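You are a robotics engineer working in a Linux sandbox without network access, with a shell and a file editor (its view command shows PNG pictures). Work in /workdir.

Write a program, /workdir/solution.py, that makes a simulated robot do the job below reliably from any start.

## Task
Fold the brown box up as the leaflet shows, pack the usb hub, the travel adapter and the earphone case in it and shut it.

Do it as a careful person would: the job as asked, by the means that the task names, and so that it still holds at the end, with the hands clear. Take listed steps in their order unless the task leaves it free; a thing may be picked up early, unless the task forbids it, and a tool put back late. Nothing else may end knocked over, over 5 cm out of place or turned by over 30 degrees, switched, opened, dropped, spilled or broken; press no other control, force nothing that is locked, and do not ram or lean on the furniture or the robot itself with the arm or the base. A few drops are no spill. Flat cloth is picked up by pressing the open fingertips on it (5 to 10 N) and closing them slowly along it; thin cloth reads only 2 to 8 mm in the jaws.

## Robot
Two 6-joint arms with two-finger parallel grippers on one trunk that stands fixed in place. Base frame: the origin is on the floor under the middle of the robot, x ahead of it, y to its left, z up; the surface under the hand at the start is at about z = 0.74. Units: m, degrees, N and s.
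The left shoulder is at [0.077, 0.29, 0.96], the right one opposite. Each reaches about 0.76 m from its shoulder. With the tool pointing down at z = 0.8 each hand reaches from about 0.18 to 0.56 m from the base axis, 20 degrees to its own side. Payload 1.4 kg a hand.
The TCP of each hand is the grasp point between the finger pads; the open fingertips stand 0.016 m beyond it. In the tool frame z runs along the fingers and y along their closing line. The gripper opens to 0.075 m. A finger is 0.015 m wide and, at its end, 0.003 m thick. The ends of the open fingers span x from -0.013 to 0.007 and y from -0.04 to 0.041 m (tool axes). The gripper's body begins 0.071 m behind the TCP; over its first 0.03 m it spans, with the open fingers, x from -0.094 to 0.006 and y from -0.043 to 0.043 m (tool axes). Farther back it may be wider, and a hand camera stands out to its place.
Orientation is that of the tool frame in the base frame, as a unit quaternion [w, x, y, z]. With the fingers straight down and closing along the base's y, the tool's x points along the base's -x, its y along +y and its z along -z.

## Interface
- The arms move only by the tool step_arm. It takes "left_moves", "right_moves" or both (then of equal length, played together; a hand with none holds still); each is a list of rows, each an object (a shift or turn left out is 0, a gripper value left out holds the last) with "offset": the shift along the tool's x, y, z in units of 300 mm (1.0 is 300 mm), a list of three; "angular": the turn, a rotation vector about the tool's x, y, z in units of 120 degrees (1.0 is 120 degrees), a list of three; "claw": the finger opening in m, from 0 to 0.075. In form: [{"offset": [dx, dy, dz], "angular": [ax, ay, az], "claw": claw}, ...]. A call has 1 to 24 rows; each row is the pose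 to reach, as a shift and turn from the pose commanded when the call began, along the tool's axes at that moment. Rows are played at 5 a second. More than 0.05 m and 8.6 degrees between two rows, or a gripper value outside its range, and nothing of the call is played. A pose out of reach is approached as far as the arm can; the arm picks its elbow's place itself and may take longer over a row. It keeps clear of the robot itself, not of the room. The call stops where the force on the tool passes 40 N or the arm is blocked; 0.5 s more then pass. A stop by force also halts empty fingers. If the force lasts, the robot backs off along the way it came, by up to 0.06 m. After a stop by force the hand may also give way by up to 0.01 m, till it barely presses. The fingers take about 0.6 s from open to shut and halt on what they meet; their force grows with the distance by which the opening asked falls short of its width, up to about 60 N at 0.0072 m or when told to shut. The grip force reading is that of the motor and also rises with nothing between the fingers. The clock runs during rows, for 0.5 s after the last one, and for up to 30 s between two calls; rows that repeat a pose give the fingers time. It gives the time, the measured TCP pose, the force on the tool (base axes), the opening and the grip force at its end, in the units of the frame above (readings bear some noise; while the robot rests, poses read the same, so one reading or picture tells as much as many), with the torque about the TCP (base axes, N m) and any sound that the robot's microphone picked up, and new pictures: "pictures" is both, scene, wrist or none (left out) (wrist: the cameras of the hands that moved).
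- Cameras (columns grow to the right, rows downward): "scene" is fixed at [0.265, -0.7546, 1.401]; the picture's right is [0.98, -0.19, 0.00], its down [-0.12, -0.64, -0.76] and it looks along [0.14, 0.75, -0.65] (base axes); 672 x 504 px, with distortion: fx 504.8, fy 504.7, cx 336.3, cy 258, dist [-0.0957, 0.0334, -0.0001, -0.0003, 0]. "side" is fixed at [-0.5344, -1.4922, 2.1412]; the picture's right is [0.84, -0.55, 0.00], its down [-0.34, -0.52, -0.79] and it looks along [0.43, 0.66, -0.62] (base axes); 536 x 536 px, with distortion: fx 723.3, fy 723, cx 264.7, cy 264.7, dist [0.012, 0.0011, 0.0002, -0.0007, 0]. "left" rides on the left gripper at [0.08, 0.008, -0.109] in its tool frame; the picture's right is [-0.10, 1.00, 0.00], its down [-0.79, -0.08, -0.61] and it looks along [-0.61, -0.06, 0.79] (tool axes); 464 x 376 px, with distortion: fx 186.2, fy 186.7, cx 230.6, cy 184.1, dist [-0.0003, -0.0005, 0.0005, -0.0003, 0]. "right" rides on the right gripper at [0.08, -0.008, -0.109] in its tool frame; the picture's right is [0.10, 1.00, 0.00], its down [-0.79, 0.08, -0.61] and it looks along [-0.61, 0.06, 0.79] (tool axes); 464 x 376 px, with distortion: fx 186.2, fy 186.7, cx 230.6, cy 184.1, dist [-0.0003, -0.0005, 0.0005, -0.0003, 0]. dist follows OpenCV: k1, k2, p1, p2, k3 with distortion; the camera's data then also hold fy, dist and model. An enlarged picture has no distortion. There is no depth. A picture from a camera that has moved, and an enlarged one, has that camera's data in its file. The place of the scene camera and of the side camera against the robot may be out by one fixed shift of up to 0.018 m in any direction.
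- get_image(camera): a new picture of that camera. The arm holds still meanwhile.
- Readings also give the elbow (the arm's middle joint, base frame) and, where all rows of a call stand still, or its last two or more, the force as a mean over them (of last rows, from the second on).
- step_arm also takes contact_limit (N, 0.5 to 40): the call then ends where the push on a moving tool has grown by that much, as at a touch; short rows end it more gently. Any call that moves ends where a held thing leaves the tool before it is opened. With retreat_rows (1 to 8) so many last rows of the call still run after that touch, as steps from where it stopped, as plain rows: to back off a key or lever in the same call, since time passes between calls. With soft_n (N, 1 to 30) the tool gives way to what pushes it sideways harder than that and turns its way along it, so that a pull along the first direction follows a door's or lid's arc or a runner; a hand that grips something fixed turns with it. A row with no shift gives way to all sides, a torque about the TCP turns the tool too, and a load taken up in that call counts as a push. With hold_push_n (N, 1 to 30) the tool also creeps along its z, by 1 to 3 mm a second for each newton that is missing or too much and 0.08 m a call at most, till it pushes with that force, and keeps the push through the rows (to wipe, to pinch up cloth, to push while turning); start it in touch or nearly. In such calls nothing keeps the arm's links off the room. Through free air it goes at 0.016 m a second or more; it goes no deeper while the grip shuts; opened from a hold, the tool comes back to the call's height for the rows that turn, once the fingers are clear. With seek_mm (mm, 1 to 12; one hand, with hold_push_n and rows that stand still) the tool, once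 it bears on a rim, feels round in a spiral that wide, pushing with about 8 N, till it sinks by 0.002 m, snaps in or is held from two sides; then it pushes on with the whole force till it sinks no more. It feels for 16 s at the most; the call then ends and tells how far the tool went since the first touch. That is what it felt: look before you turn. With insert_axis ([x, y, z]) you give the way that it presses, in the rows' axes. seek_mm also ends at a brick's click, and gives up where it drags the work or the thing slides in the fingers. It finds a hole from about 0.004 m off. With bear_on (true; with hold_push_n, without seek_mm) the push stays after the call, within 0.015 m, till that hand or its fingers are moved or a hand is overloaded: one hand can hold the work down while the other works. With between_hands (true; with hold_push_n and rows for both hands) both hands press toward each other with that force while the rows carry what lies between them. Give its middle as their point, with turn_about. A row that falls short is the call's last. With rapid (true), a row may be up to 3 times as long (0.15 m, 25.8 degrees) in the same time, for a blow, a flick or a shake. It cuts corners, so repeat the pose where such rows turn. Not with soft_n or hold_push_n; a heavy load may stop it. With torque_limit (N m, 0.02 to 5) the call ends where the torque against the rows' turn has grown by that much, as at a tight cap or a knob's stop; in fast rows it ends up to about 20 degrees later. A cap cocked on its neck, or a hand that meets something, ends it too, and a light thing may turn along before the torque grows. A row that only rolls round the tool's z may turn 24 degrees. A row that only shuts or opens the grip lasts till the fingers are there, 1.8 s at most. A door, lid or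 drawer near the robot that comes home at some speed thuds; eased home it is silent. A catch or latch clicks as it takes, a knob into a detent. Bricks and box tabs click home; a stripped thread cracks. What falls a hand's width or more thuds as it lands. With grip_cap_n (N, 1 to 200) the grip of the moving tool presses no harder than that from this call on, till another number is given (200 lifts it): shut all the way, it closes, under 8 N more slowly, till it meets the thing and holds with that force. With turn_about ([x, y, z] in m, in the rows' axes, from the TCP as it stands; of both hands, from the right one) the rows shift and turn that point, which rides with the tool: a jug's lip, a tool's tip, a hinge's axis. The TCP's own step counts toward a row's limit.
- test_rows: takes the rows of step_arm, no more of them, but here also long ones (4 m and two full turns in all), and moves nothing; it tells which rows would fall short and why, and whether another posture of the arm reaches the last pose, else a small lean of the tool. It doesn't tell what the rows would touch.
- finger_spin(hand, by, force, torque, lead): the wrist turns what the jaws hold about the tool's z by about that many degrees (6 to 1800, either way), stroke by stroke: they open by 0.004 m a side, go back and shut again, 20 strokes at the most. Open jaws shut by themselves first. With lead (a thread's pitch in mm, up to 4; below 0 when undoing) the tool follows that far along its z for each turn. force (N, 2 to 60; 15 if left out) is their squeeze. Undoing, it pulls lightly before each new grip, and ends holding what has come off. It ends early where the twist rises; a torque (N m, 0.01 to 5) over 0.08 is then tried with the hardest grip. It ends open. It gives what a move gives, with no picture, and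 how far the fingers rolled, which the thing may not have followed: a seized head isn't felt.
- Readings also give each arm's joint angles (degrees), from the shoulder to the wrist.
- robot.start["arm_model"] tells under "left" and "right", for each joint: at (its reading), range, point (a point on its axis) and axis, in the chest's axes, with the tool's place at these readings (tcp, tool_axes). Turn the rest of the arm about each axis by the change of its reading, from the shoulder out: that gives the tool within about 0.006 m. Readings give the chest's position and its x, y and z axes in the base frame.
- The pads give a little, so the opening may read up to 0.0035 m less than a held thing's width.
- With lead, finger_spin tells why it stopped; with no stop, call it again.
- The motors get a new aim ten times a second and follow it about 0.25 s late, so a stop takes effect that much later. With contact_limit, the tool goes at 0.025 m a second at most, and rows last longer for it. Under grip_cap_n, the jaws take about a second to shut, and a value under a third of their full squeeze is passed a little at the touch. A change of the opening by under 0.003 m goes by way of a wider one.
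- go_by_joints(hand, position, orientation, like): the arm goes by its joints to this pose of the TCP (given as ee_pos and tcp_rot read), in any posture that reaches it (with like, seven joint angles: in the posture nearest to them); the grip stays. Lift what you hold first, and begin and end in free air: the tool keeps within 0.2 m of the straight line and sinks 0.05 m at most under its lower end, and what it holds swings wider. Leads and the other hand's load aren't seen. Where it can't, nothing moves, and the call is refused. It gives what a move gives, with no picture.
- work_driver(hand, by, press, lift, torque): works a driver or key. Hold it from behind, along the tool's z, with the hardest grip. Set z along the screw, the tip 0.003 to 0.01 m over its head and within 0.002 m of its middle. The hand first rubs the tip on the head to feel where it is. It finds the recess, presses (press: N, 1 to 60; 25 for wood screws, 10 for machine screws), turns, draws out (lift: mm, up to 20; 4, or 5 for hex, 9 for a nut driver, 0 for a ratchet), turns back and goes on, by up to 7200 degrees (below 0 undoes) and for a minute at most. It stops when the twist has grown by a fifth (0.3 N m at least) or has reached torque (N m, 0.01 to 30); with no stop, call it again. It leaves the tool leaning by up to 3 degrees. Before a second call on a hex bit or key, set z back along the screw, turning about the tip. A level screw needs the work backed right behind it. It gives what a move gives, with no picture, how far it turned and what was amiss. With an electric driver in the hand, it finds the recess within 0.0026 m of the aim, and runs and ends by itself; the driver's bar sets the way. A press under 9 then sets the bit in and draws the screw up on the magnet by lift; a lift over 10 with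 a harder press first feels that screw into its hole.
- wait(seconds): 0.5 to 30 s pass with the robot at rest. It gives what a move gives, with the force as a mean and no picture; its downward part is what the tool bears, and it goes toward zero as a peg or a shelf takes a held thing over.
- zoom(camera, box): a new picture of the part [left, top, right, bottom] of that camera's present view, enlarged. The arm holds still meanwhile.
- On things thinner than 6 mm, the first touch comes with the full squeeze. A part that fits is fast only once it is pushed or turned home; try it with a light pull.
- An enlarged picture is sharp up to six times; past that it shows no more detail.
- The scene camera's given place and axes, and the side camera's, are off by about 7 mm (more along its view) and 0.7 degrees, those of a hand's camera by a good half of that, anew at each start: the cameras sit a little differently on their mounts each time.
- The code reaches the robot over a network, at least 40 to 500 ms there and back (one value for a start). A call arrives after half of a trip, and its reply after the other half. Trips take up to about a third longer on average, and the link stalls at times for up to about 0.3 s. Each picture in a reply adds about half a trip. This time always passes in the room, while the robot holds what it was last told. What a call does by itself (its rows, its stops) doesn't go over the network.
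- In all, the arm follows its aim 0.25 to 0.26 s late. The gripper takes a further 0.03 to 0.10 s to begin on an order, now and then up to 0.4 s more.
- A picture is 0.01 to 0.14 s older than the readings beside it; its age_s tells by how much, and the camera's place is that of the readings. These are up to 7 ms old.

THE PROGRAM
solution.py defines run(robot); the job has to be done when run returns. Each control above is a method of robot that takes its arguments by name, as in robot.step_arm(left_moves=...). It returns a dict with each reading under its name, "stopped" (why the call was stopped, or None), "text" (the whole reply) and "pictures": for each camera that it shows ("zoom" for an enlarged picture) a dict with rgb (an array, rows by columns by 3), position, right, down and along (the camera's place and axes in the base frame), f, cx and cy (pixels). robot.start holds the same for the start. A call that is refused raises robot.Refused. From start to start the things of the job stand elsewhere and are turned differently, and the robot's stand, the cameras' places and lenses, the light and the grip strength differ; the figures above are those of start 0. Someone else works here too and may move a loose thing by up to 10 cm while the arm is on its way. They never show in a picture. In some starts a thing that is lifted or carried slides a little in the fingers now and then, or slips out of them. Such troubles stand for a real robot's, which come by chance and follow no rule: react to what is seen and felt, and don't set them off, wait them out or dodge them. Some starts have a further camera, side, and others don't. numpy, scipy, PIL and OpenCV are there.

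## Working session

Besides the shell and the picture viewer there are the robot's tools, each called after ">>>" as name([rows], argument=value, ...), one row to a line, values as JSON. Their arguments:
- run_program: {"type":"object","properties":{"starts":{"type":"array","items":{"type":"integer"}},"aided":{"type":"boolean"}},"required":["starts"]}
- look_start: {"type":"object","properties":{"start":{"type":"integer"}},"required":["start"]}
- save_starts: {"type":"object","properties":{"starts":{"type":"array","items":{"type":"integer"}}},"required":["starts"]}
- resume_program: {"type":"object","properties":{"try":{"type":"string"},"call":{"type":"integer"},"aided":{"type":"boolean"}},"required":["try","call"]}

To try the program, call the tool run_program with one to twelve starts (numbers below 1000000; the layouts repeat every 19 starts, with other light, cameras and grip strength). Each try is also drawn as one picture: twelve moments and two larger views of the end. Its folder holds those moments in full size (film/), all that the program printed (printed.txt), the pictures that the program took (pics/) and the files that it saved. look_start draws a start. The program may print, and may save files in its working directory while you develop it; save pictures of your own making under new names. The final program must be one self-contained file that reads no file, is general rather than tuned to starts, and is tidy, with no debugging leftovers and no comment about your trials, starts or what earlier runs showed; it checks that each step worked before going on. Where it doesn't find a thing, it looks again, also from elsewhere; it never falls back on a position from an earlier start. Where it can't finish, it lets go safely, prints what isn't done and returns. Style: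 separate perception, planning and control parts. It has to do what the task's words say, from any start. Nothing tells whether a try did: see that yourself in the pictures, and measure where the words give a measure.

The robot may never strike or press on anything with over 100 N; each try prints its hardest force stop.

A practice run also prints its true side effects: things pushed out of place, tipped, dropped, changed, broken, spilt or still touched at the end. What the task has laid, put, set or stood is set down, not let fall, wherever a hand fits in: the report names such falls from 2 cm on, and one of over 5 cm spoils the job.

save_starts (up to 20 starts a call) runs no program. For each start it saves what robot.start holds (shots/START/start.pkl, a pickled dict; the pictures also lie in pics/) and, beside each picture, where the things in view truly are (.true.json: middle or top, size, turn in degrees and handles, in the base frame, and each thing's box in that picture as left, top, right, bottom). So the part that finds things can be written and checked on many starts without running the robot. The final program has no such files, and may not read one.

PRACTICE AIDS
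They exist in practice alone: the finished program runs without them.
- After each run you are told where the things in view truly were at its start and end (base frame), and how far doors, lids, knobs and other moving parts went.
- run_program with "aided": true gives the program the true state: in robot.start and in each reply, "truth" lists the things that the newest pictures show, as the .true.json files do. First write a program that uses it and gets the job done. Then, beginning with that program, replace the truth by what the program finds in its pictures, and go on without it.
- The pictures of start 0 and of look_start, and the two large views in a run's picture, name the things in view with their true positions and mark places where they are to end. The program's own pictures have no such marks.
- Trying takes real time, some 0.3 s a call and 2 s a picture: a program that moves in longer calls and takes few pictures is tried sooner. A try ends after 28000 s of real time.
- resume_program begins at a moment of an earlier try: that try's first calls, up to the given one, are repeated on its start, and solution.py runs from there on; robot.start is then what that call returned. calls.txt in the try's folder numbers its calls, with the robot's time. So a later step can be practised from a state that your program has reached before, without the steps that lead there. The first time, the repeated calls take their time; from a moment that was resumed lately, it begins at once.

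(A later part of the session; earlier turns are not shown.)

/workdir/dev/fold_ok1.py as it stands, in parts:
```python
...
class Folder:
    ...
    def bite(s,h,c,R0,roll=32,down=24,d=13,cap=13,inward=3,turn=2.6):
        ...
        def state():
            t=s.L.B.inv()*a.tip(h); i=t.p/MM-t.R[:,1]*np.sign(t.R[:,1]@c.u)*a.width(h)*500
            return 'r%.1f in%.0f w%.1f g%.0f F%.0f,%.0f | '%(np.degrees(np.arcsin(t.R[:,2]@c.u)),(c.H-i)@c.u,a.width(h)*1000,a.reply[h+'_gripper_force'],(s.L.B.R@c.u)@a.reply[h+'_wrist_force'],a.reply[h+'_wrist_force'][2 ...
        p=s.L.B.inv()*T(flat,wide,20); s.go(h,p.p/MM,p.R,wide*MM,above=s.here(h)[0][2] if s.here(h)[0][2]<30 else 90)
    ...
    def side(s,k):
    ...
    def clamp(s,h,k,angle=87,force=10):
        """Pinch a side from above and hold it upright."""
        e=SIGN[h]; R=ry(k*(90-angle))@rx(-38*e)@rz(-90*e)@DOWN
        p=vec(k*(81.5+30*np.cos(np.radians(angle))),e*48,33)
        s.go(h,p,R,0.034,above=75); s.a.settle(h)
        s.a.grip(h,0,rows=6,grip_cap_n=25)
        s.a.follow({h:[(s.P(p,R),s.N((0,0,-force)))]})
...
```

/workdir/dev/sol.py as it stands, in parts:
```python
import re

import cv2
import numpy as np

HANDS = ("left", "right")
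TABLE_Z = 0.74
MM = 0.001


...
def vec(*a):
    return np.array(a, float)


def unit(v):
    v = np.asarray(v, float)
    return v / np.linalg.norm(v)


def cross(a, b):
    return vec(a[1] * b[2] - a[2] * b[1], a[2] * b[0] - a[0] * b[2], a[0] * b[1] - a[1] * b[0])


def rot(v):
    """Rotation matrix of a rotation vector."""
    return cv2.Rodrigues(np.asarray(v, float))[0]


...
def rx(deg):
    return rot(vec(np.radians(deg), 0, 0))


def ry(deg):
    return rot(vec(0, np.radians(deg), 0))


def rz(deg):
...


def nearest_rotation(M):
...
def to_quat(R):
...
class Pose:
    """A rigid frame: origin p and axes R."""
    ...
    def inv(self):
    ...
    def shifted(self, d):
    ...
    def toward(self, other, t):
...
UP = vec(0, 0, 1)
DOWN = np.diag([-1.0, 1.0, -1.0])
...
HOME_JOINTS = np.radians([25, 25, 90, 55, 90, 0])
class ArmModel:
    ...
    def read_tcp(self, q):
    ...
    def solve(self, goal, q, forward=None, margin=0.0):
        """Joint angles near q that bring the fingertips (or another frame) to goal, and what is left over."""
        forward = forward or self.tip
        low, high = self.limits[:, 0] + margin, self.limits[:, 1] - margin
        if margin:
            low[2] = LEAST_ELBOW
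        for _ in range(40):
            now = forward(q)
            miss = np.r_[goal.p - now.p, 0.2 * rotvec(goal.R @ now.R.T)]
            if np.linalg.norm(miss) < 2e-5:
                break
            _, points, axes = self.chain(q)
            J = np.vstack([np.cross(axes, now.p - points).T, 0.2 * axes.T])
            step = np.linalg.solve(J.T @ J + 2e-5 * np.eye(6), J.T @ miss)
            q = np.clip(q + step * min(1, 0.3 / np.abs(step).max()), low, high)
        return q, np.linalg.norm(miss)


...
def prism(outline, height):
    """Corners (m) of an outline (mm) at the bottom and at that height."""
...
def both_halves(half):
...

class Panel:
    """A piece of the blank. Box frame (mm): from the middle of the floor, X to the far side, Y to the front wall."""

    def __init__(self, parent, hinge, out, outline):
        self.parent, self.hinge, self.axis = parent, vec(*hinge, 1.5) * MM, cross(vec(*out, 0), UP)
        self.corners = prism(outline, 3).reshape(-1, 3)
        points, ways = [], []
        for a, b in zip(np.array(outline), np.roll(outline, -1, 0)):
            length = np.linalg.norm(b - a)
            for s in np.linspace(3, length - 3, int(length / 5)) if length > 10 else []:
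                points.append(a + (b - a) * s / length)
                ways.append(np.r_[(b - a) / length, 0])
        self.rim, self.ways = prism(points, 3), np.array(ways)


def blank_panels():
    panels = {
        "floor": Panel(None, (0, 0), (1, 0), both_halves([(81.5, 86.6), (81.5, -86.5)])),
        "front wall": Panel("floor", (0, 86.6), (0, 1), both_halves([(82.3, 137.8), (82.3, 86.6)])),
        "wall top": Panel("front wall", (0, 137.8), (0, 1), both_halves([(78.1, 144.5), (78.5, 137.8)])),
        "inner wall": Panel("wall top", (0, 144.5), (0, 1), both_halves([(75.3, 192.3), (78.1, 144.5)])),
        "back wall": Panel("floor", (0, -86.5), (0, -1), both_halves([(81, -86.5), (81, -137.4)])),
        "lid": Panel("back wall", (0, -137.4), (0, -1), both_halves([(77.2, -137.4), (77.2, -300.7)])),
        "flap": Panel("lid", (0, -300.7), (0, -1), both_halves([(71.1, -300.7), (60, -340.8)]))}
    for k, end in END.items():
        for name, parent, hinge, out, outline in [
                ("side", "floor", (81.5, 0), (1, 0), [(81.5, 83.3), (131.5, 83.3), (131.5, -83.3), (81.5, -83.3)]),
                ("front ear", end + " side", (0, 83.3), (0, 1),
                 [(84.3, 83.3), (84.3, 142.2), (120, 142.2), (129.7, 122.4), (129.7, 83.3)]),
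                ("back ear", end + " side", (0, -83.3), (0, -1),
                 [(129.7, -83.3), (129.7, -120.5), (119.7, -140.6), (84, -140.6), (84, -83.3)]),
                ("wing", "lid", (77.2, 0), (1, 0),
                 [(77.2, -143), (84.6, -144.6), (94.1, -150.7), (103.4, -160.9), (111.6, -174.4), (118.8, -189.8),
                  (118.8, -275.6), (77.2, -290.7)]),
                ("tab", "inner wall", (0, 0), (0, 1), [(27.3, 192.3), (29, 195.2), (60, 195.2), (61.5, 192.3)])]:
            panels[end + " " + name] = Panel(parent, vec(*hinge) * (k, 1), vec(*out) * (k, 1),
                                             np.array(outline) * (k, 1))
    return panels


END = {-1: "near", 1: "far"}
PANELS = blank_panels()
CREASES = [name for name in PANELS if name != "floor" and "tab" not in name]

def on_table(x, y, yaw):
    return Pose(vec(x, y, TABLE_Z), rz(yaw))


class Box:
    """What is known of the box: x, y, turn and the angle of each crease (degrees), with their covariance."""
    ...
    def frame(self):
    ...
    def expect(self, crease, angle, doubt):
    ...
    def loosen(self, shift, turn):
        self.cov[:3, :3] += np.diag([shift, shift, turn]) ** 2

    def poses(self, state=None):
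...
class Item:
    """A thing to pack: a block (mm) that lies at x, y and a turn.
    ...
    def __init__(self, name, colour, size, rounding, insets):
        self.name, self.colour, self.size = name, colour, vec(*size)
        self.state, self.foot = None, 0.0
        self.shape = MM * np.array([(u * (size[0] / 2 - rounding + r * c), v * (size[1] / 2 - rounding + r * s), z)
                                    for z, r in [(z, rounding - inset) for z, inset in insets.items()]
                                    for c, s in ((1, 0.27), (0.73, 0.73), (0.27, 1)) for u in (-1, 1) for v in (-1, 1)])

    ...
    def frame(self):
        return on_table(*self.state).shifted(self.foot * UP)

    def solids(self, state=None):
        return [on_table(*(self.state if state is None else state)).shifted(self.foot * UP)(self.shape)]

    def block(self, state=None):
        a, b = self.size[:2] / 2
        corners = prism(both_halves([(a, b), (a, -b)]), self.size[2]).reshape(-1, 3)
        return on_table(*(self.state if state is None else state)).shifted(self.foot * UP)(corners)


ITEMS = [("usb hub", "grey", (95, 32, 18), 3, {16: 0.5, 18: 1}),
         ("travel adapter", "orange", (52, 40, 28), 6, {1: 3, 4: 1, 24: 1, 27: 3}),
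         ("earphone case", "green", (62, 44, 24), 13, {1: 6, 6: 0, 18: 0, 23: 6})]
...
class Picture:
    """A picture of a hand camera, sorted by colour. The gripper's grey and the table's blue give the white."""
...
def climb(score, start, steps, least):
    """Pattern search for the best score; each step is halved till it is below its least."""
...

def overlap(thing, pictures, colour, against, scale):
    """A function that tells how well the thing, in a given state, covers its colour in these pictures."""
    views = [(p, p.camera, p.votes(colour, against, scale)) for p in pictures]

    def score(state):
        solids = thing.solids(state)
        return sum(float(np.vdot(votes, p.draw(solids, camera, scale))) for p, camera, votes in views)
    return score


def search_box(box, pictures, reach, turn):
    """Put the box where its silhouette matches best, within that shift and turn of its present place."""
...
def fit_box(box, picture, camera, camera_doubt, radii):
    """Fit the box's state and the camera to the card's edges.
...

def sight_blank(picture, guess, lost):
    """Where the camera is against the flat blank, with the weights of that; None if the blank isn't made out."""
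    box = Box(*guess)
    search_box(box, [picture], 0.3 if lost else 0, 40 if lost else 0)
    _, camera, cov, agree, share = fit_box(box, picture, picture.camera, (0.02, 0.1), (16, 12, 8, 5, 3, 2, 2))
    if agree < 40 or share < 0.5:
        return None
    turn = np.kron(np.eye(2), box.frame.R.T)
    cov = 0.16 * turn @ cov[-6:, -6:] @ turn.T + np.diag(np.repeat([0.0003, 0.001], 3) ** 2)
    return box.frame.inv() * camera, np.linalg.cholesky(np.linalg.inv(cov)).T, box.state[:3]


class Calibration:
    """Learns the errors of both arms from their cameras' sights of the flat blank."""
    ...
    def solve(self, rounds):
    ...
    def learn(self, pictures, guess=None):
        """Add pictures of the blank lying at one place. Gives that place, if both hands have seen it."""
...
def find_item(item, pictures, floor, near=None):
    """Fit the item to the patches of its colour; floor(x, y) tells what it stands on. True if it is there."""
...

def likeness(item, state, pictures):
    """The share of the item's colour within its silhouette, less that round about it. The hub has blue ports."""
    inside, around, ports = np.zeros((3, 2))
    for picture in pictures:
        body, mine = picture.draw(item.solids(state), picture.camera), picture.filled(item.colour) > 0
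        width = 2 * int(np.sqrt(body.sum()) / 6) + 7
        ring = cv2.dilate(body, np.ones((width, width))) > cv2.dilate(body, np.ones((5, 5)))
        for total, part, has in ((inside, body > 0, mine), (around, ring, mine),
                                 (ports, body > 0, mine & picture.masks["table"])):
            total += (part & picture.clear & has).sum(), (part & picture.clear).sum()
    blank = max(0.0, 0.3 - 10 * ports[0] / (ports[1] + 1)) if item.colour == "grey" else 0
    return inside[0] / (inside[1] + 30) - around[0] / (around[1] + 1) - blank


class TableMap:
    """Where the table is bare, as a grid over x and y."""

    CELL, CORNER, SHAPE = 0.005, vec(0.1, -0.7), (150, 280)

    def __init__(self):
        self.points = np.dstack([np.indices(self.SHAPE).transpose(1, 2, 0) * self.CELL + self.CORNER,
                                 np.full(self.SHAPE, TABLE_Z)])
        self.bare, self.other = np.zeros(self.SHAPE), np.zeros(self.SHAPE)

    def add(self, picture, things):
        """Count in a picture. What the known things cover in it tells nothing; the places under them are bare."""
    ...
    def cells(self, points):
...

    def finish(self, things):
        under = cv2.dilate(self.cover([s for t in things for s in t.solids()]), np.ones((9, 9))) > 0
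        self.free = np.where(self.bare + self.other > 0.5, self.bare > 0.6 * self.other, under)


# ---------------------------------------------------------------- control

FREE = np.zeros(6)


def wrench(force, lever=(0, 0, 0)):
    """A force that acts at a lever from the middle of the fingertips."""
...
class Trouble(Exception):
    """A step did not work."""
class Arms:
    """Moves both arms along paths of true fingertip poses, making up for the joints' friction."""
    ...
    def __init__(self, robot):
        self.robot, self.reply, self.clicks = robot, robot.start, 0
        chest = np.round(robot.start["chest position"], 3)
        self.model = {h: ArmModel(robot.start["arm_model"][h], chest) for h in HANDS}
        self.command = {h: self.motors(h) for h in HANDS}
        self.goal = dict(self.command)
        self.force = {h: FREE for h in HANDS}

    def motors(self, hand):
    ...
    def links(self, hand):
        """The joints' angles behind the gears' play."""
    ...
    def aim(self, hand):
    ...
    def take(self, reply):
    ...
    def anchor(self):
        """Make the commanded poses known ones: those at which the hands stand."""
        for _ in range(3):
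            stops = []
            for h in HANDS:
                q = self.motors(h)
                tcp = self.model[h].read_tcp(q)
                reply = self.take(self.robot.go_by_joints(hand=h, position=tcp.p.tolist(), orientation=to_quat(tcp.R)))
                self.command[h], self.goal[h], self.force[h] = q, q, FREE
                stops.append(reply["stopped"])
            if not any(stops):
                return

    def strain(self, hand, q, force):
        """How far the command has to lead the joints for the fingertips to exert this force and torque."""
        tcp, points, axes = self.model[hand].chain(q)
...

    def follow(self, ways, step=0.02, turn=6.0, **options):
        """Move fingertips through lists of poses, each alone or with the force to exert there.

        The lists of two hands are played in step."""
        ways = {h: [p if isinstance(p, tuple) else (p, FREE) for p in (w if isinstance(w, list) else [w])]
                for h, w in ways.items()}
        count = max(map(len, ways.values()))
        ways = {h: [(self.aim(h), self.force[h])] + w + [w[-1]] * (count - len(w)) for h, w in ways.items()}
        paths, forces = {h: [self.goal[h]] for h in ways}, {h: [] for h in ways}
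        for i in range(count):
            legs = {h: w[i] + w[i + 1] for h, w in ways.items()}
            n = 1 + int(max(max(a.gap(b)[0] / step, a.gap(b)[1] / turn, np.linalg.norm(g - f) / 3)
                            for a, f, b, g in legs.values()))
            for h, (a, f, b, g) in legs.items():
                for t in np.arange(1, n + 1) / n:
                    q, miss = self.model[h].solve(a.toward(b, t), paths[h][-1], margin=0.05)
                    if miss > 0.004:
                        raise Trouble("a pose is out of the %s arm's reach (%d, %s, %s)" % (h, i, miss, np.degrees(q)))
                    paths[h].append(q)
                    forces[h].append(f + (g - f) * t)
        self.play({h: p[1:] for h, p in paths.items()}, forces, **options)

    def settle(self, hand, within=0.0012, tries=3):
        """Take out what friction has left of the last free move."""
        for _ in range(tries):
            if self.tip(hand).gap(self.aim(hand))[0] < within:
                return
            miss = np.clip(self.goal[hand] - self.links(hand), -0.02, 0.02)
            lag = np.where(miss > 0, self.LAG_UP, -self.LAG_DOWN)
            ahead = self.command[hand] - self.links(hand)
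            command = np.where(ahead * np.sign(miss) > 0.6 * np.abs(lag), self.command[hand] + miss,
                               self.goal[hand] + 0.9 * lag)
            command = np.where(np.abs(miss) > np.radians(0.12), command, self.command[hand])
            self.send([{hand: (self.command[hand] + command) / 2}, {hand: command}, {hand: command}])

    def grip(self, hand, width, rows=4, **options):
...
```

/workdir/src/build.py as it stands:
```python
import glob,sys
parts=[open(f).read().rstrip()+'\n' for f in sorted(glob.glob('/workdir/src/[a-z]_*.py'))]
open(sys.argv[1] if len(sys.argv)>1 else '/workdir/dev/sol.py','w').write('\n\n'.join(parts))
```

View /workdir/pics/m.png

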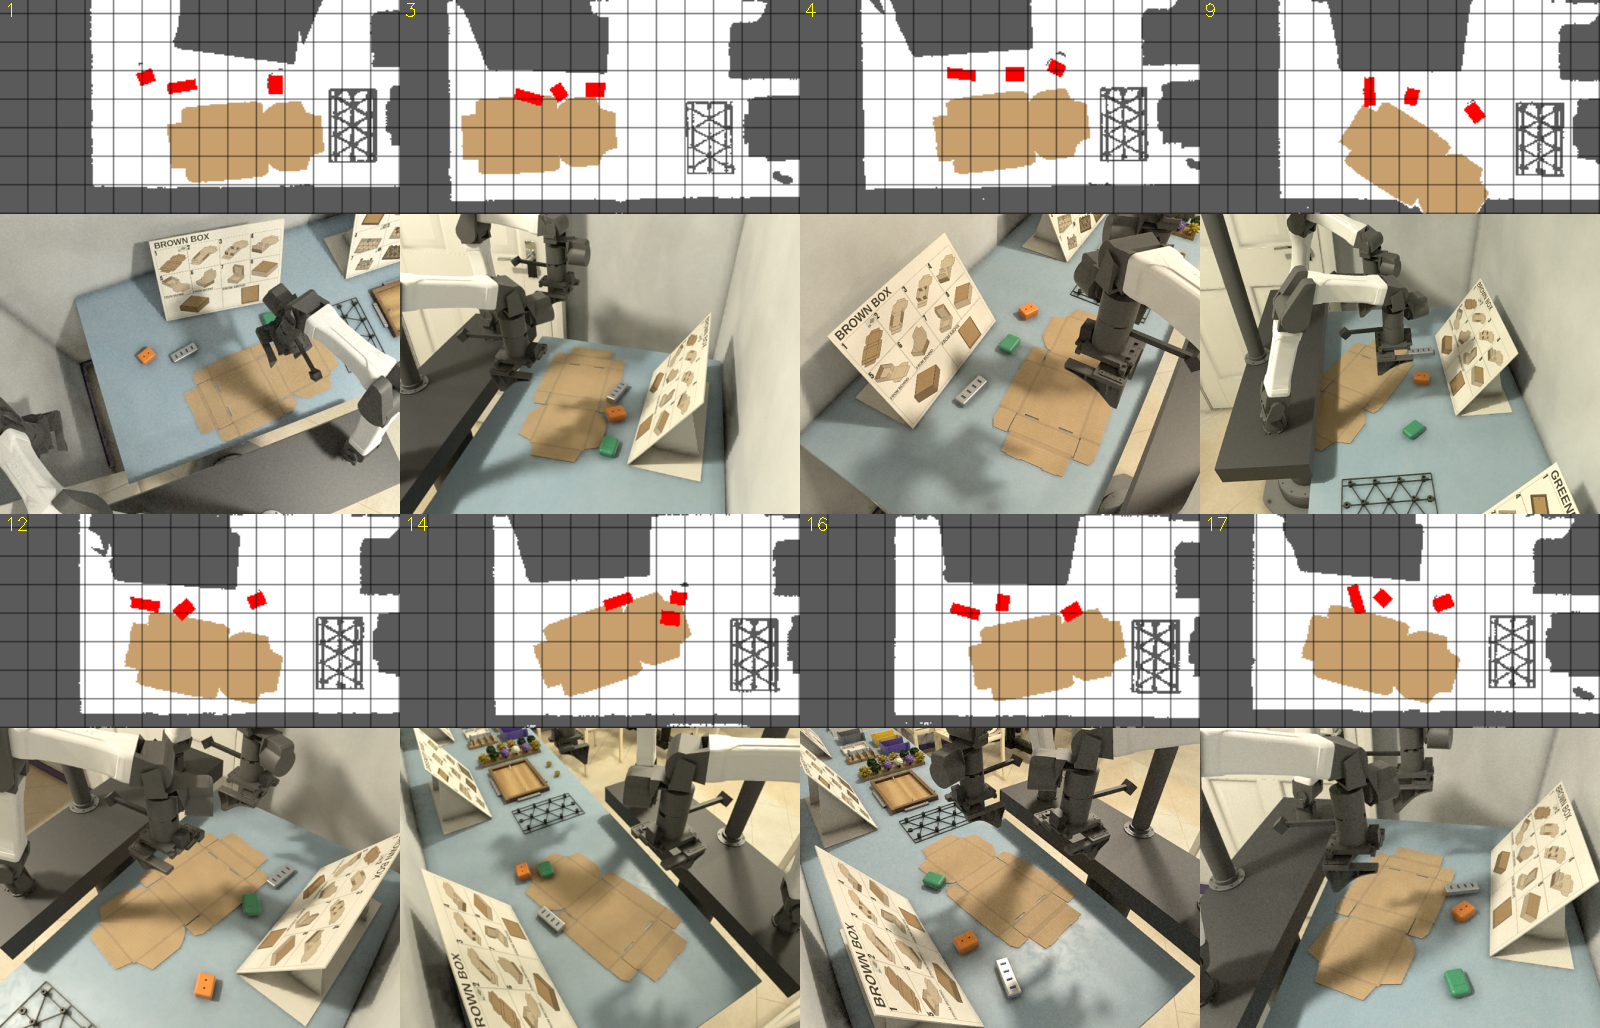

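```bash
cd /workdir; python - <<'E'
s=open('src/b_things.py').read()
s=s.replace('''        self.rim, self.ways = prism(points, 3), np.array(ways)
''','''        self.rim, self.ways = prism(points, 3), np.array(ways)
        edge = np.array(outline, np.float32)
        grid = [(x, y) for x in np.arange(edge[:, 0].min(), edge[:, 0].max() + 1, 3, float)
                for y in np.arange(edge[:, 1].min(), edge[:, 1].max() + 1, 3, float)]
        self.skin = prism([p for p in grid if cv2.pointPolygonTest(edge, p, True) > -1.5], 3).reshape(-1, 3)
''')
s=s.replace('''        self.cov[:3, :3] += np.diag([shift, shift, turn]) ** 2
''','''        least = np.maximum(1.5 ** 2 - np.diag(self.cov)[3:], 0)
        self.cov += np.diag(np.r_[shift ** 2, shift ** 2, turn ** 2, least])
''')
s=s.replace('''        return on_table(*self.state).shifted(self.foot * UP)

    def solids(self, state=None):
        return [on_table(*(self.state if state is None else state)).shifted(self.foot * UP)(self.shape)]

    def block(self, state=None):
        a, b = self.size[:2] / 2
        corners = prism(both_halves([(a, b), (a, -b)]), self.size[2]).reshape(-1, 3)
        return on_table(*(self.state if state is None else state)).shifted(self.foot * UP)(corners)
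''','''        return on_table(*self.state, self.foot)

    @property
    def block(self):
        return self.frame(prism(rectangle(*self.size[:2] / 2), self.size[2]).reshape(-1, 3))

    def solids(self, state=None):
        return [on_table(*(self.state if state is None else state), self.foot)(self.shape)]
''')
s=s.replace('''        self.state, self.foot = None, 0.0
''','''        self.state, self.foot = None, 0.0
        self.sole = MM * np.array([(x * size[0], y * size[1], 0) for x in np.linspace(-0.5, 0.5, 9)
                                   for y in np.linspace(-0.5, 0.5, 5)])
''')
s=s.replace('''def on_table(x, y, yaw):
    return Pose(vec(x, y, TABLE_Z), rz(yaw))''','''def on_table(x, y, yaw, height=0.0):
    return Pose(vec(x, y, TABLE_Z + height), rz(yaw))''')
s=s.replace('''class Panel:''','''def rectangle(a, b):
    return both_halves([(a, b), (a, -b)])


class Panel:''')
open('src/b_things.py','w').write(s)

s=open('src/c_see.py').read()
s=s.replace('''def sight_blank(''','''def track_box(box, picture):
    """Bring what is known of the box up to date from a picture. False if the box isn't made out in it."""
    cover, before = overlap(box, [picture], "card", ["table"], 0.5), box.state.copy()
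    spread = np.sqrt(np.diag(box.cov))
    doubtful = spread > np.r_[0, 0, 0, np.full(len(CREASES), 4)]

    def score(state):
        return cover(state) - 25 * (((state - before) / spread) ** 2).sum()
    for lost in (False, True):
        if lost:
            search_box(box, [picture], 0.1, 20)
            before[:3], kept = box.state[:3], before[:3].copy()
        state = before.copy()
        for _ in range(2):
            for i in np.flatnonzero(doubtful[3:]) + 3:
                trials = np.tile(state, (25, 1))
                trials[:, i] = np.clip(before[i] + np.linspace(-3, 3, 25) * spread[i], -25, 130)
                state = max(trials, key=score)
            state = climb(score, state, doubtful * np.r_[0.004, 0.004, 1.5, np.full(len(CREASES), 3)],
                          np.r_[0.002, 0.002, 0.7, np.full(len(CREASES), 1.5)])[0]
        box.state = state
        state, _, cov, agree, share = fit_box(box, picture, picture.camera, (0.001, 0.005), (8, 5, 3, 2, 2))
        if agree >= 30 and share >= 0.45:
            box.state, box.cov = state, cov[:len(state), :len(state)]
            return True
        box.state = before.copy()
    box.state[:3] = kept
    return False


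def sight_blank(''')
s=s.replace('''def likeness(''','''def confirm_item(item, pictures):
    """Refit the item close to where it was. False if it isn't seen there."""
    against = [c for c in ("table", "card", "grey", "orange", "green") if c != item.colour]
    state = climb(overlap(item, pictures, item.colour, against, 1), item.state, (0.003, 0.003, 4), (0.0004, 0.0004, 1))[0]
    if likeness(item, state, pictures) < 0.55:
        return False
    item.state = state
    return True


def likeness(''')
s=s.replace("CELL, CORNER, SHAPE = 0.005, vec(0.1, -0.7), (150, 280)","CELL, CORNER, SHAPE = 0.0025, vec(0.1, -0.7), (300, 560)")
i=s.index('    def finish(')
s=s[:i]+'''    def finish(self, things):
        under = cv2.dilate(self.cover([s for t in things for s in t.solids()]), np.ones((17, 17))) > 0
        taken = ~np.where(self.bare + self.other > 0.5, self.bare > 0.6 * self.other, under)
        _, labels, stats, _ = cv2.connectedComponentsWithStats(taken.view(np.uint8))
        self.free = ~taken | (stats[labels, cv2.CC_STAT_AREA] < 150)
        depth = cv2.distanceTransform((~self.free).view(np.uint8), cv2.DIST_L2, 3) * self.CELL
        self.heights = np.where(self.free, 0, np.minimum(0.015 + 2 * depth, 0.3)).astype(np.float32)
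        self.heights[self.points[..., 0] < 0.5] = np.minimum(self.heights, 0.03)[self.points[..., 0] < 0.5]
'''
open('src/c_see.py','w').write(s)

s=open('src/e_arms.py').read()
s=s.replace('''                reply = self.take(self.robot.go_by_joints(hand=h, position=tcp.p.tolist(), orientation=to_quat(tcp.R)))
                self.command[h], self.goal[h], self.force[h] = q, q, FREE
                stops.append(reply["stopped"])
''','''                self.command[h], self.goal[h], self.force[h] = q, q, FREE
                try:
                    reply = self.robot.go_by_joints(hand=h, position=tcp.p.tolist(), orientation=to_quat(tcp.R))
                except self.robot.Refused:
                    continue
                stops.append(self.take(reply)["stopped"])
''')
s=s.replace("def follow(self, ways, step=0.02, turn=6.0, **options):","def follow(self, ways, step=0.02, turn=6.0, slack=0.005, **options):")
s=s.replace('''                    if miss > 0.004:
                        raise Trouble("a pose is out of the %s arm's reach (%d, %s, %s)" % (h, i, miss, np.degrees(q)))''','''                    if miss > slack:
                        raise Trouble("a pose is out of the %s arm's reach" % h)''')
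s+='''
    def wait(self, seconds):
        self.take(self.robot.wait(seconds=seconds))
'''
open('src/e_arms.py','w').write(s)
s=open('src/a_geo.py').read()
s=s.replace("import re\n","import re\nfrom collections import namedtuple\n")
s=s.replace('''HANDS = ("left", "right")
''','''HANDS = ("left", "right")
SIDE = {"left": 1, "right": -1}
OTHER = {"left": "right", "right": "left"}
''')
s=s.replace('''            q = np.clip(q + step * min(1, 0.3 / np.abs(step).max()), low, high)
''','''            q, last = np.clip(q + step * min(1, 0.3 / np.abs(step).max()), low, high), q
            if np.abs(q - last).max() < 1e-5:
                break
''')
open('src/a_geo.py','w').write(s)
E
cat > src/d_plan.py <<'E'
# ---------------------------------------------------------------- planning

WORK_AREA = prism(both_halves([(150, 235), (150, -365)]), 0)[0]
PARKING_STRIP = prism(both_halves([(100, 345), (100, 235)]), 0)[0]
DRAWN_IN = vec(-0.035, 0, 0)
READY_TO_PACK = {"front wall": 90, "wall top": 77, "inner wall": 102, "back wall": 38, "lid": -3, "flap": 62,
                 **{end + " " + part: 90 for end in END.values() for part in ("side", "front ear", "back ear", "wing")}}
SLOTS = {"usb hub": (0, -36), "earphone case": (-31, 26), "travel adapter": (35, 26)}

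Grasp = namedtuple("Grasp", "hand pose width opening")
Transfer = namedtuple("Transfer", "grasp goal foot")


def look_pose(hand, x, y, z, yaw, lean):
    """A fingertip pose of the left hand, or its mirror image for the right one."""
    return Pose(vec(x, SIDE[hand] * y, z), rz(SIDE[hand] * yaw) @ ry(-lean) @ DOWN)


SURVEY = [{h: look_pose(h, *view) for h, view in zip(HANDS, pair)} for pair in [
    ((0.30, 0.17, 0.95, 0, 0), (0.30, 0.17, 0.95, 0, 0)), ((0.43, 0.32, 0.92, 20, 22), (0.40, 0.03, 0.90, -70, 12)),
    ((0.43, 0.20, 0.91, 0, 25), (0.45, 0.12, 0.90, -15, 25)), ((0.45, 0.06, 0.90, -25, 25), (0.44, 0.28, 0.91, 0, 25)),
    ((0.38, 0.06, 0.89, -80, 12), (0.40, 0.36, 0.92, 30, 15)), ((0.38, 0.17, 0.89, 60, 0), (0.36, 0.20, 0.89, -110, 0)),
    ((0.32, 0.20, 0.89, -120, 0), (0.38, 0.17, 0.89, 60, 0))]]

# Places (box frame), leans about x and turns of both hands that are like those of the folding.
WORK_VIEWS = [(((100, 70, 75), 0, -90), ((90, -260, 75), 30, 90)), (((-50, 50, 75), -22, -90), ((-50, -250, 75), 0, 90)),
              (((85, 50, 75), -38, -90), ((0, -310, 70), 5, 0)), (((0, 60, 80), -50, 0), ((0, -230, 85), 45, 0)),
              (((0, 200, 75), -30, 0), ((85, -50, 75), 38, 90)), (((0, 160, 70), 0, 0), ((-30, -70, 80), 35, 90)),
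              (((70, 120, 75), -20, 60), ((70, -120, 75), 20, -60)), (((-40, 110, 75), -25, 60), ((-40, -110, 75), 25, -60))]


def heading(R):
    """The turn of a tool about the upright, in degrees from the one that has its camera toward the robot."""
    M = R @ DOWN
    return np.degrees(np.arctan2(M[1, 0] - M[0, 1], M[0, 0] + M[1, 1]))


def between(a, b, step=0.03):
    """Poses from a to b. The wrist turns the way that it can: never through the backward heading."""
    turn = heading(b.R) - heading(a.R)
    level = Pose(b.p, rz(-turn) @ b.R)
    n = 1 + int(max(np.linalg.norm(b.p - a.p) / step, abs(turn) / 7, a.gap(level)[1] / 7))
    return [Pose(a.toward(level, t).p, rz(turn * t) @ a.toward(level, t).R) for t in np.linspace(0, 1, n + 1)]


def gripper_points(opening):
    """Points on the outside of the hand, from the middle of the fingertips."""
    points = []
    for back in (0, 7, 14, 21, 28, 36, 45, 55, 70):
        low, high = np.interp(back, (0, 30, 42, 55), (-6.5, -38, -62, -104)), np.interp(back, (0, 55), (6.5, 11))
        thick = np.interp(back, (0, 15, 30, 50, 55), (2, 6, 10, 20, 26))
        points += [(x, k * (opening * 500 + y), -back) for x in np.linspace(low, high, int((high - low) / 9) + 2)
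                   for y in (0, thick) for k in (-1, 1)]
    points += [(x, y, -83) for x in range(-100, 11, 10) for y in range(-50, 51, 10)]
    points += [(x, y, -back) for x, back in ((35, 112), (50, 112), (65, 110), (80, 108), (95, 108), (110, 120))
               for y in (-24, -8, 8, 24)]
    points += [(38 * np.cos(a), 38 * np.sin(a), -back) for a in np.arange(0, 6.2, 0.4) for back in (120, 160, 200, 250)]
    return np.array(points) * MM


class Relief:
    """How high the things on the table stand, each taken to be wider by a margin."""

    def __init__(self, table, box, items, margin):
        self.table, heights = table, table.heights.copy()
        for name, pose in box.poses().items():
            if name:
                skin = pose(PANELS[name].skin)
                np.maximum.at(heights, table.cells(skin), (skin[:, 2] - TABLE_Z).astype(np.float32))
        for item in items:
            heights = np.maximum(heights, table.cover([item.block]) * np.float32(item.foot + item.size[2] * MM))
        size = 2 * round(margin / table.CELL) + 1
        self.heights = cv2.dilate(heights, cv2.getStructuringElement(cv2.MORPH_ELLIPSE, (size, size)))

    def room(self, points):
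        return (points[:, 2] - TABLE_Z - self.heights[self.table.cells(points)]).min()

    def over(self, poses, points, gap):
        """These poses of a body, raised to one arch that keeps its points this far over everything."""
        need = np.array([pose.p[2] + max(0, gap - self.room(pose(points))) for pose in poses])
        need = np.max([need, np.r_[need[1:], 0], np.r_[0, need[:-1]]], 0)
        arch = np.minimum(np.maximum.accumulate(need), np.maximum.accumulate(need[::-1])[::-1])
        return [Pose(np.r_[pose.p[:2], z], pose.R) for pose, z in zip(poses, arch)]


def choose_station(table):
    """Where to fold the box: square to the robot, with room for the hands and, beside it, for the items."""
    def cost(y):
        taken = [(table.cover([on_table(0.395, y, 0)(area)]) > table.free).sum() for area in (WORK_AREA, PARKING_STRIP)]
        return abs(y - 0.05) + 3e-4 * taken[0] + 5e-5 * taken[1]
    return vec(0.395, min(np.arange(0.02, 0.101, 0.005), key=cost), 0)


def keep_clear(table, box, station):
    """The part of the table that the blank passes over on its way to the station, and that the work there takes."""
    goal = np.r_[station + DRAWN_IN, box.state[3:]]
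    swept = table.cover([s for t in np.linspace(0, 1, 12) for s in box.solids(box.state + (goal - box.state) * t)])
    return cv2.dilate(swept, np.ones((9, 9))) | table.cover([on_table(*station)(WORK_AREA)])


def is_packed(item, box):
    corners = box.frame.inv()(item.block)
    return np.abs(corners[:, :2]).max() < 0.074 and np.abs(corners[:, :2].mean(0)).max() < 0.055


class Planner:
    """Chooses grasps, and places to put the items."""

    def __init__(self, models, table, items, station):
        self.models, self.table, self.items, self.ready = models, table, items, Box(*station)
        for crease, angle in READY_TO_PACK.items():
            self.ready.expect(crease, angle, 1)

    def outward(self, hand, point):
        return np.r_[point[:2] - self.models[hand].points[0][:2], 0]

    def leaning(self, hand, *points):
        """The tool down, leaning as far as it must to get at these points."""
        out = max((self.outward(hand, p) for p in points), key=np.linalg.norm)
        lean = np.clip((np.linalg.norm(out) - 0.42) / 0.25, 0, 0.7)
        return rot(cross(unit(out), UP) * lean) @ DOWN

    def view(self, point, swing=0):
        """A hand and its pose to look at a point from, straight on or swung round it."""
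        hand = "left" if point[1] > 0 else "right"
        out = self.outward(hand, point)
        way = rz(swing) @ unit(out)
        spot = np.r_[point[:2], TABLE_Z + 0.13] - 0.05 * way
        spot[:2] = np.clip(spot[:2], (0.3, -0.45), (0.5, 0.42))
        R = self.leaning(hand, spot + 0.04 * way) @ DOWN @ rz(np.degrees(np.arctan2(way[1], way[0]))) @ DOWN
        return hand, Pose(spot, R)

    def reaches(self, hand, pose):
        model = self.models[hand]
        wrist = self.outward(hand, pose(vec(0, 0, -0.22)))
        bearing = np.degrees(np.arctan2(wrist[1], wrist[0]))
        if not 0.14 < np.linalg.norm(wrist) < 0.49 or abs(heading(pose.R) - bearing) > 125 or pose.R[2, 2] > -0.6:
            return False
        seed = np.r_[np.radians(bearing), HOME_JOINTS[1:5], 0]
        q = model.solve(Pose(pose.p, pose.R @ rz(heading(pose.R) - bearing)), seed, margin=0.09)[0]
        return model.solve(pose, q, margin=0.09)[1] < 1e-3 and model.solve(pose.shifted(0.05 * UP), q, margin=0.05)[1] < 3e-3

    def fits(self, hand, pose, points, relief):
        points = pose(points)
        return points[:, 0].min() > 0.19 and relief.room(points) > 0 and self.reaches(hand, pose)

    def grasps(self, item, relief, askew):
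        """The ways to take the item as it lies, the best ones first. Askew ones turn it as the jaws shut."""
        ways = [(lean / 20 + abs(twist) / 5 + abs(roll) / 3 + (gap < 20) + (turn % 180 > 0), turn, lean, twist, roll, gap)
                for turn in ((0, 90, 180, 270) if item.size[0] < 55 else (0, 180)) for lean in (0, 10, 18, 25, 32, 39, 46)
                for twist in ((0, -12, 12, -24, 24) if askew else (0,)) for roll in ((0, -9, 9) if askew else (0,))
                for gap in (26, 17)]
        for _, turn, lean, twist, roll, gap in sorted(ways):
            width = item.size[0 if turn % 180 else 1]
            opening = min(75, width + gap + abs(twist))
            R = rz(turn + twist) @ ry(-lean) @ rx(roll) @ DOWN
            height = 4.5 + 6.5 * abs(R[2, 0]) + opening / 2 * abs(R[2, 1])
            pose = Pose((item.size[2] / 2 * UP + R[:, 2] * (height - item.size[2] / 2) / R[2, 2]) * MM, R)
            points = gripper_points(opening * MM)
            for hand in sorted(HANDS, key=lambda h: np.linalg.norm(self.outward(h, item.state))):
                if self.fits(hand, item.frame * pose, points, relief):
                    yield Grasp(hand, pose, width * MM, opening * MM)

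    def carry(self, item, box, move):
        """The fingertips' way with the item, as low as what stands between allows."""
        relief = Relief(self.table, box, [i for i in self.items if i is not item], 0.01)
        points = np.vstack([gripper_points(move.grasp.width), move.grasp.pose.inv()(item.sole)])
        ends = [frame * move.grasp.pose for frame in (item.frame, on_table(*move.goal, move.foot))]
        return relief.over(between(*ends, 0.02), points, 0.013) + ends[1:]

    def transfer(self, item, box, goals, foot, askew=False, accept=None):
        """A grasp and one of the goals (a function of the hand) that go together; None if there are none."""
        others = [i for i in self.items if i is not item]
        whole, without = (Relief(self.table, box, things, 0.005) for things in (self.items, others))
        for _, grasp in zip(range(12), self.grasps(item, whole, askew)):
            points, tried = gripper_points(grasp.width + 0.012), 0
            for goal in goals(grasp.hand):
                if self.fits(grasp.hand, on_table(*goal, foot) * grasp.pose, points, without):
                    move = Transfer(grasp, goal, foot)
                    way = self.carry(item, box, move)
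                    if (max(p.p[2] for p in way) < TABLE_Z + 0.15 and all(self.reaches(grasp.hand, p) for p in way[::3])
                            and (accept is None or accept(goal))):
                        return move
                    tried += 1
                    if tried > 5:
                        break
        return None

    def packing(self, item, box):
        """A move of the item into the box: to its slot, or where there is room if that is taken."""
        relief = Relief(self.table, box, [i for i in self.items if i is not item], 0.005)
        spots = sorted(((x, y) for x in range(-43, 44, 4) for y in range(-42, 43, 4)),
                       key=lambda s: np.linalg.norm(vec(*s) - SLOTS[item.name]))
        for near in (spots[:21], spots[::3]):
            goals = [np.r_[box.frame(vec(x, y, 0) * MM)[:2], box.state[2] + turn] for x, y in near
                     for turn in (0, 180, 90, 270)[:4 if item.size[0] < 55 or len(near) > 21 else 2]]
            goals = [g for g in goals if relief.room(on_table(*g, 0.005)(item.sole)) > 0
                     and np.abs(box.frame.inv()(on_table(*g)(item.sole))).max() < 0.0665]
            if goals:
                return self.transfer(item, box, lambda hand: goals, 0.003)
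        return None

    def packable(self, item, state):
        """Whether the item could be packed from that place."""
        kept, item.state, item.foot = (item.state, item.foot), state, 0.0
        everything, self.items = self.items, [i for i in self.items if i is item or not is_packed(i, self.ready)]
        found = self.packing(item, self.ready)
        (item.state, item.foot), self.items = kept, everything
        return found is not None

    def parking(self, item, box, blocked):
        """A move of the item to a bare place outside the blocked part; if it can, to one that it can be packed from."""
        table = self.table
        taken = blocked | cv2.dilate(table.cover([i.block for i in self.items if i is not item]), np.ones((21, 21)))
        room = cv2.distanceTransform((table.free > taken).view(np.uint8), cv2.DIST_L2, 3) * table.CELL
        places = np.array([(x, y, 0) for x in np.arange(0.27, 0.63, 0.01) for y in np.arange(-0.5, 0.5, 0.01)])
        spots, slack = [], []
        for yaw in range(0, 360, 20):
            spots.append(places + (0, 0, yaw))
            slack.append(room[table.cells(places[:, None] + item.sole @ rz(yaw).T)].min(1))
        spots, slack = np.vstack(spots), np.concatenate(slack)
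        spots, slack = spots[slack > 0.006], slack[slack > 0.006]

        def goals(hand):
            out = spots[:, :2] - self.models[hand].points[0][:2]
            far = np.linalg.norm(out, axis=1)
            across = np.abs(np.sin(np.radians(spots[:, 2]) - np.arctan2(out[:, 1], out[:, 0])))
            cost = (np.maximum(far - 0.42, 0) + np.maximum(0.3 - far, 0) - 3 * np.minimum(slack, 0.02) + 0.05 * across
                    + 0.1 * np.linalg.norm(spots[:, :2] - item.state[:2], axis=1))
            order = np.argsort(cost)
            order = order[far[order] < 0.58]
            return spots[np.r_[order[:40], order[40:1200:9]]]
        return (self.transfer(item, box, goals, 0.0, True, lambda goal: self.packable(item, goal))
                or self.transfer(item, box, goals, 0.0, True))


class Crease:
    """A crease in the box frame (mm): a point of it, the way out along its flat panel, that panel's length and width."""

    def __init__(self, name, point, out, length, width, normal=UP):
        self.name, self.point, self.out, self.normal = name, vec(*point), vec(*out), vec(*normal)
        self.length, self.width, self.axis = length, width, cross(out, normal)

    def turn(self, angle):
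        return rot(self.axis * np.radians(angle))

    def along(self, angle):
        return self.turn(angle) @ self.out

    def face(self, angle):
        return self.turn(angle) @ self.normal

    def moment(self, angle):
        return crease_moment(self.width, angle)


def crease_moment(width, angle):
    """What a crease of this width takes (N mm) to be folded to this angle; past the first degrees it yields."""
    return 1.1 * width * np.radians(np.interp(angle, (0, 8, 21, 45, 90, 137, 180), (0, 8, 15, 27, 46, 60, 70)))


KEPT = 0.64


def overfold(angle):
    """How far a crease has to be folded to spring back to this angle."""
    return 13 + angle / KEPT


def lid_point(wall, lid, along, depth=0, x=0):
    """A point of the lid, or that far off its inner face, at these angles of back wall and lid (box frame, mm)."""
    w, t = np.radians([wall, wall + lid])
    return vec(x, -86.5 - 51 * np.cos(w) - along * np.cos(t) + depth * np.sin(t),
               1.5 + 51 * np.sin(w) + along * np.sin(t) + depth * np.cos(t))
E
cat > src/f_work.py <<'E'
class Worker:
    """Looks at the things and moves them about. Places in the box frame are in mm."""

    def __init__(self, robot):
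        self.robot, self.arms, self.table = robot, Arms(robot), TableMap()
        self.items, self.box, self.station, self.planner = [Item(*spec) for spec in ITEMS], None, None, None
        self.calibration = Calibration(self.arms.model)
        for hand, model in self.arms.model.items():
            shot = robot.start["pictures"][hand]
            camera = Pose(shot["position"], nearest_rotation(np.c_[shot["right"], shot["down"], shot["along"]]))
            model.mount = model.read_tcp(self.arms.motors(hand)).inv() * camera

    # free moves

    def pose(self, point, R):
        return self.box.frame * Pose(vec(*point) * MM, R)

    def push(self, force, lever=(0, 0, 0)):
        R = self.box.frame.R
        return wrench(R @ vec(*force), R @ vec(*lever) * MM)

    def finger(self, hand, toward=(0, 0, 0)):
        """Where the fingertips are, or the one on that side."""
        tip = self.box.frame.inv() * self.arms.tip(hand)
        return tip.p / MM + tip.R[:, 1] * np.sign(tip.R[:, 1] @ toward) * self.arms.width(hand) * 500

    def route(self, hand, goal, claw):
        relief = Relief(self.table, self.box, self.items, 0.015)
        points = gripper_points(max(claw, self.arms.width(hand)))
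        return relief.over(between(self.arms.aim(hand), goal, 0.036), points, 0.022)

    def travel(self, goals, claw=0.0):
        """Take hands straight up, over all that is in the way, and down to their goals."""
        arms, ways = self.arms, {h: self.route(h, goal, claw) for h, goal in goals.items()}
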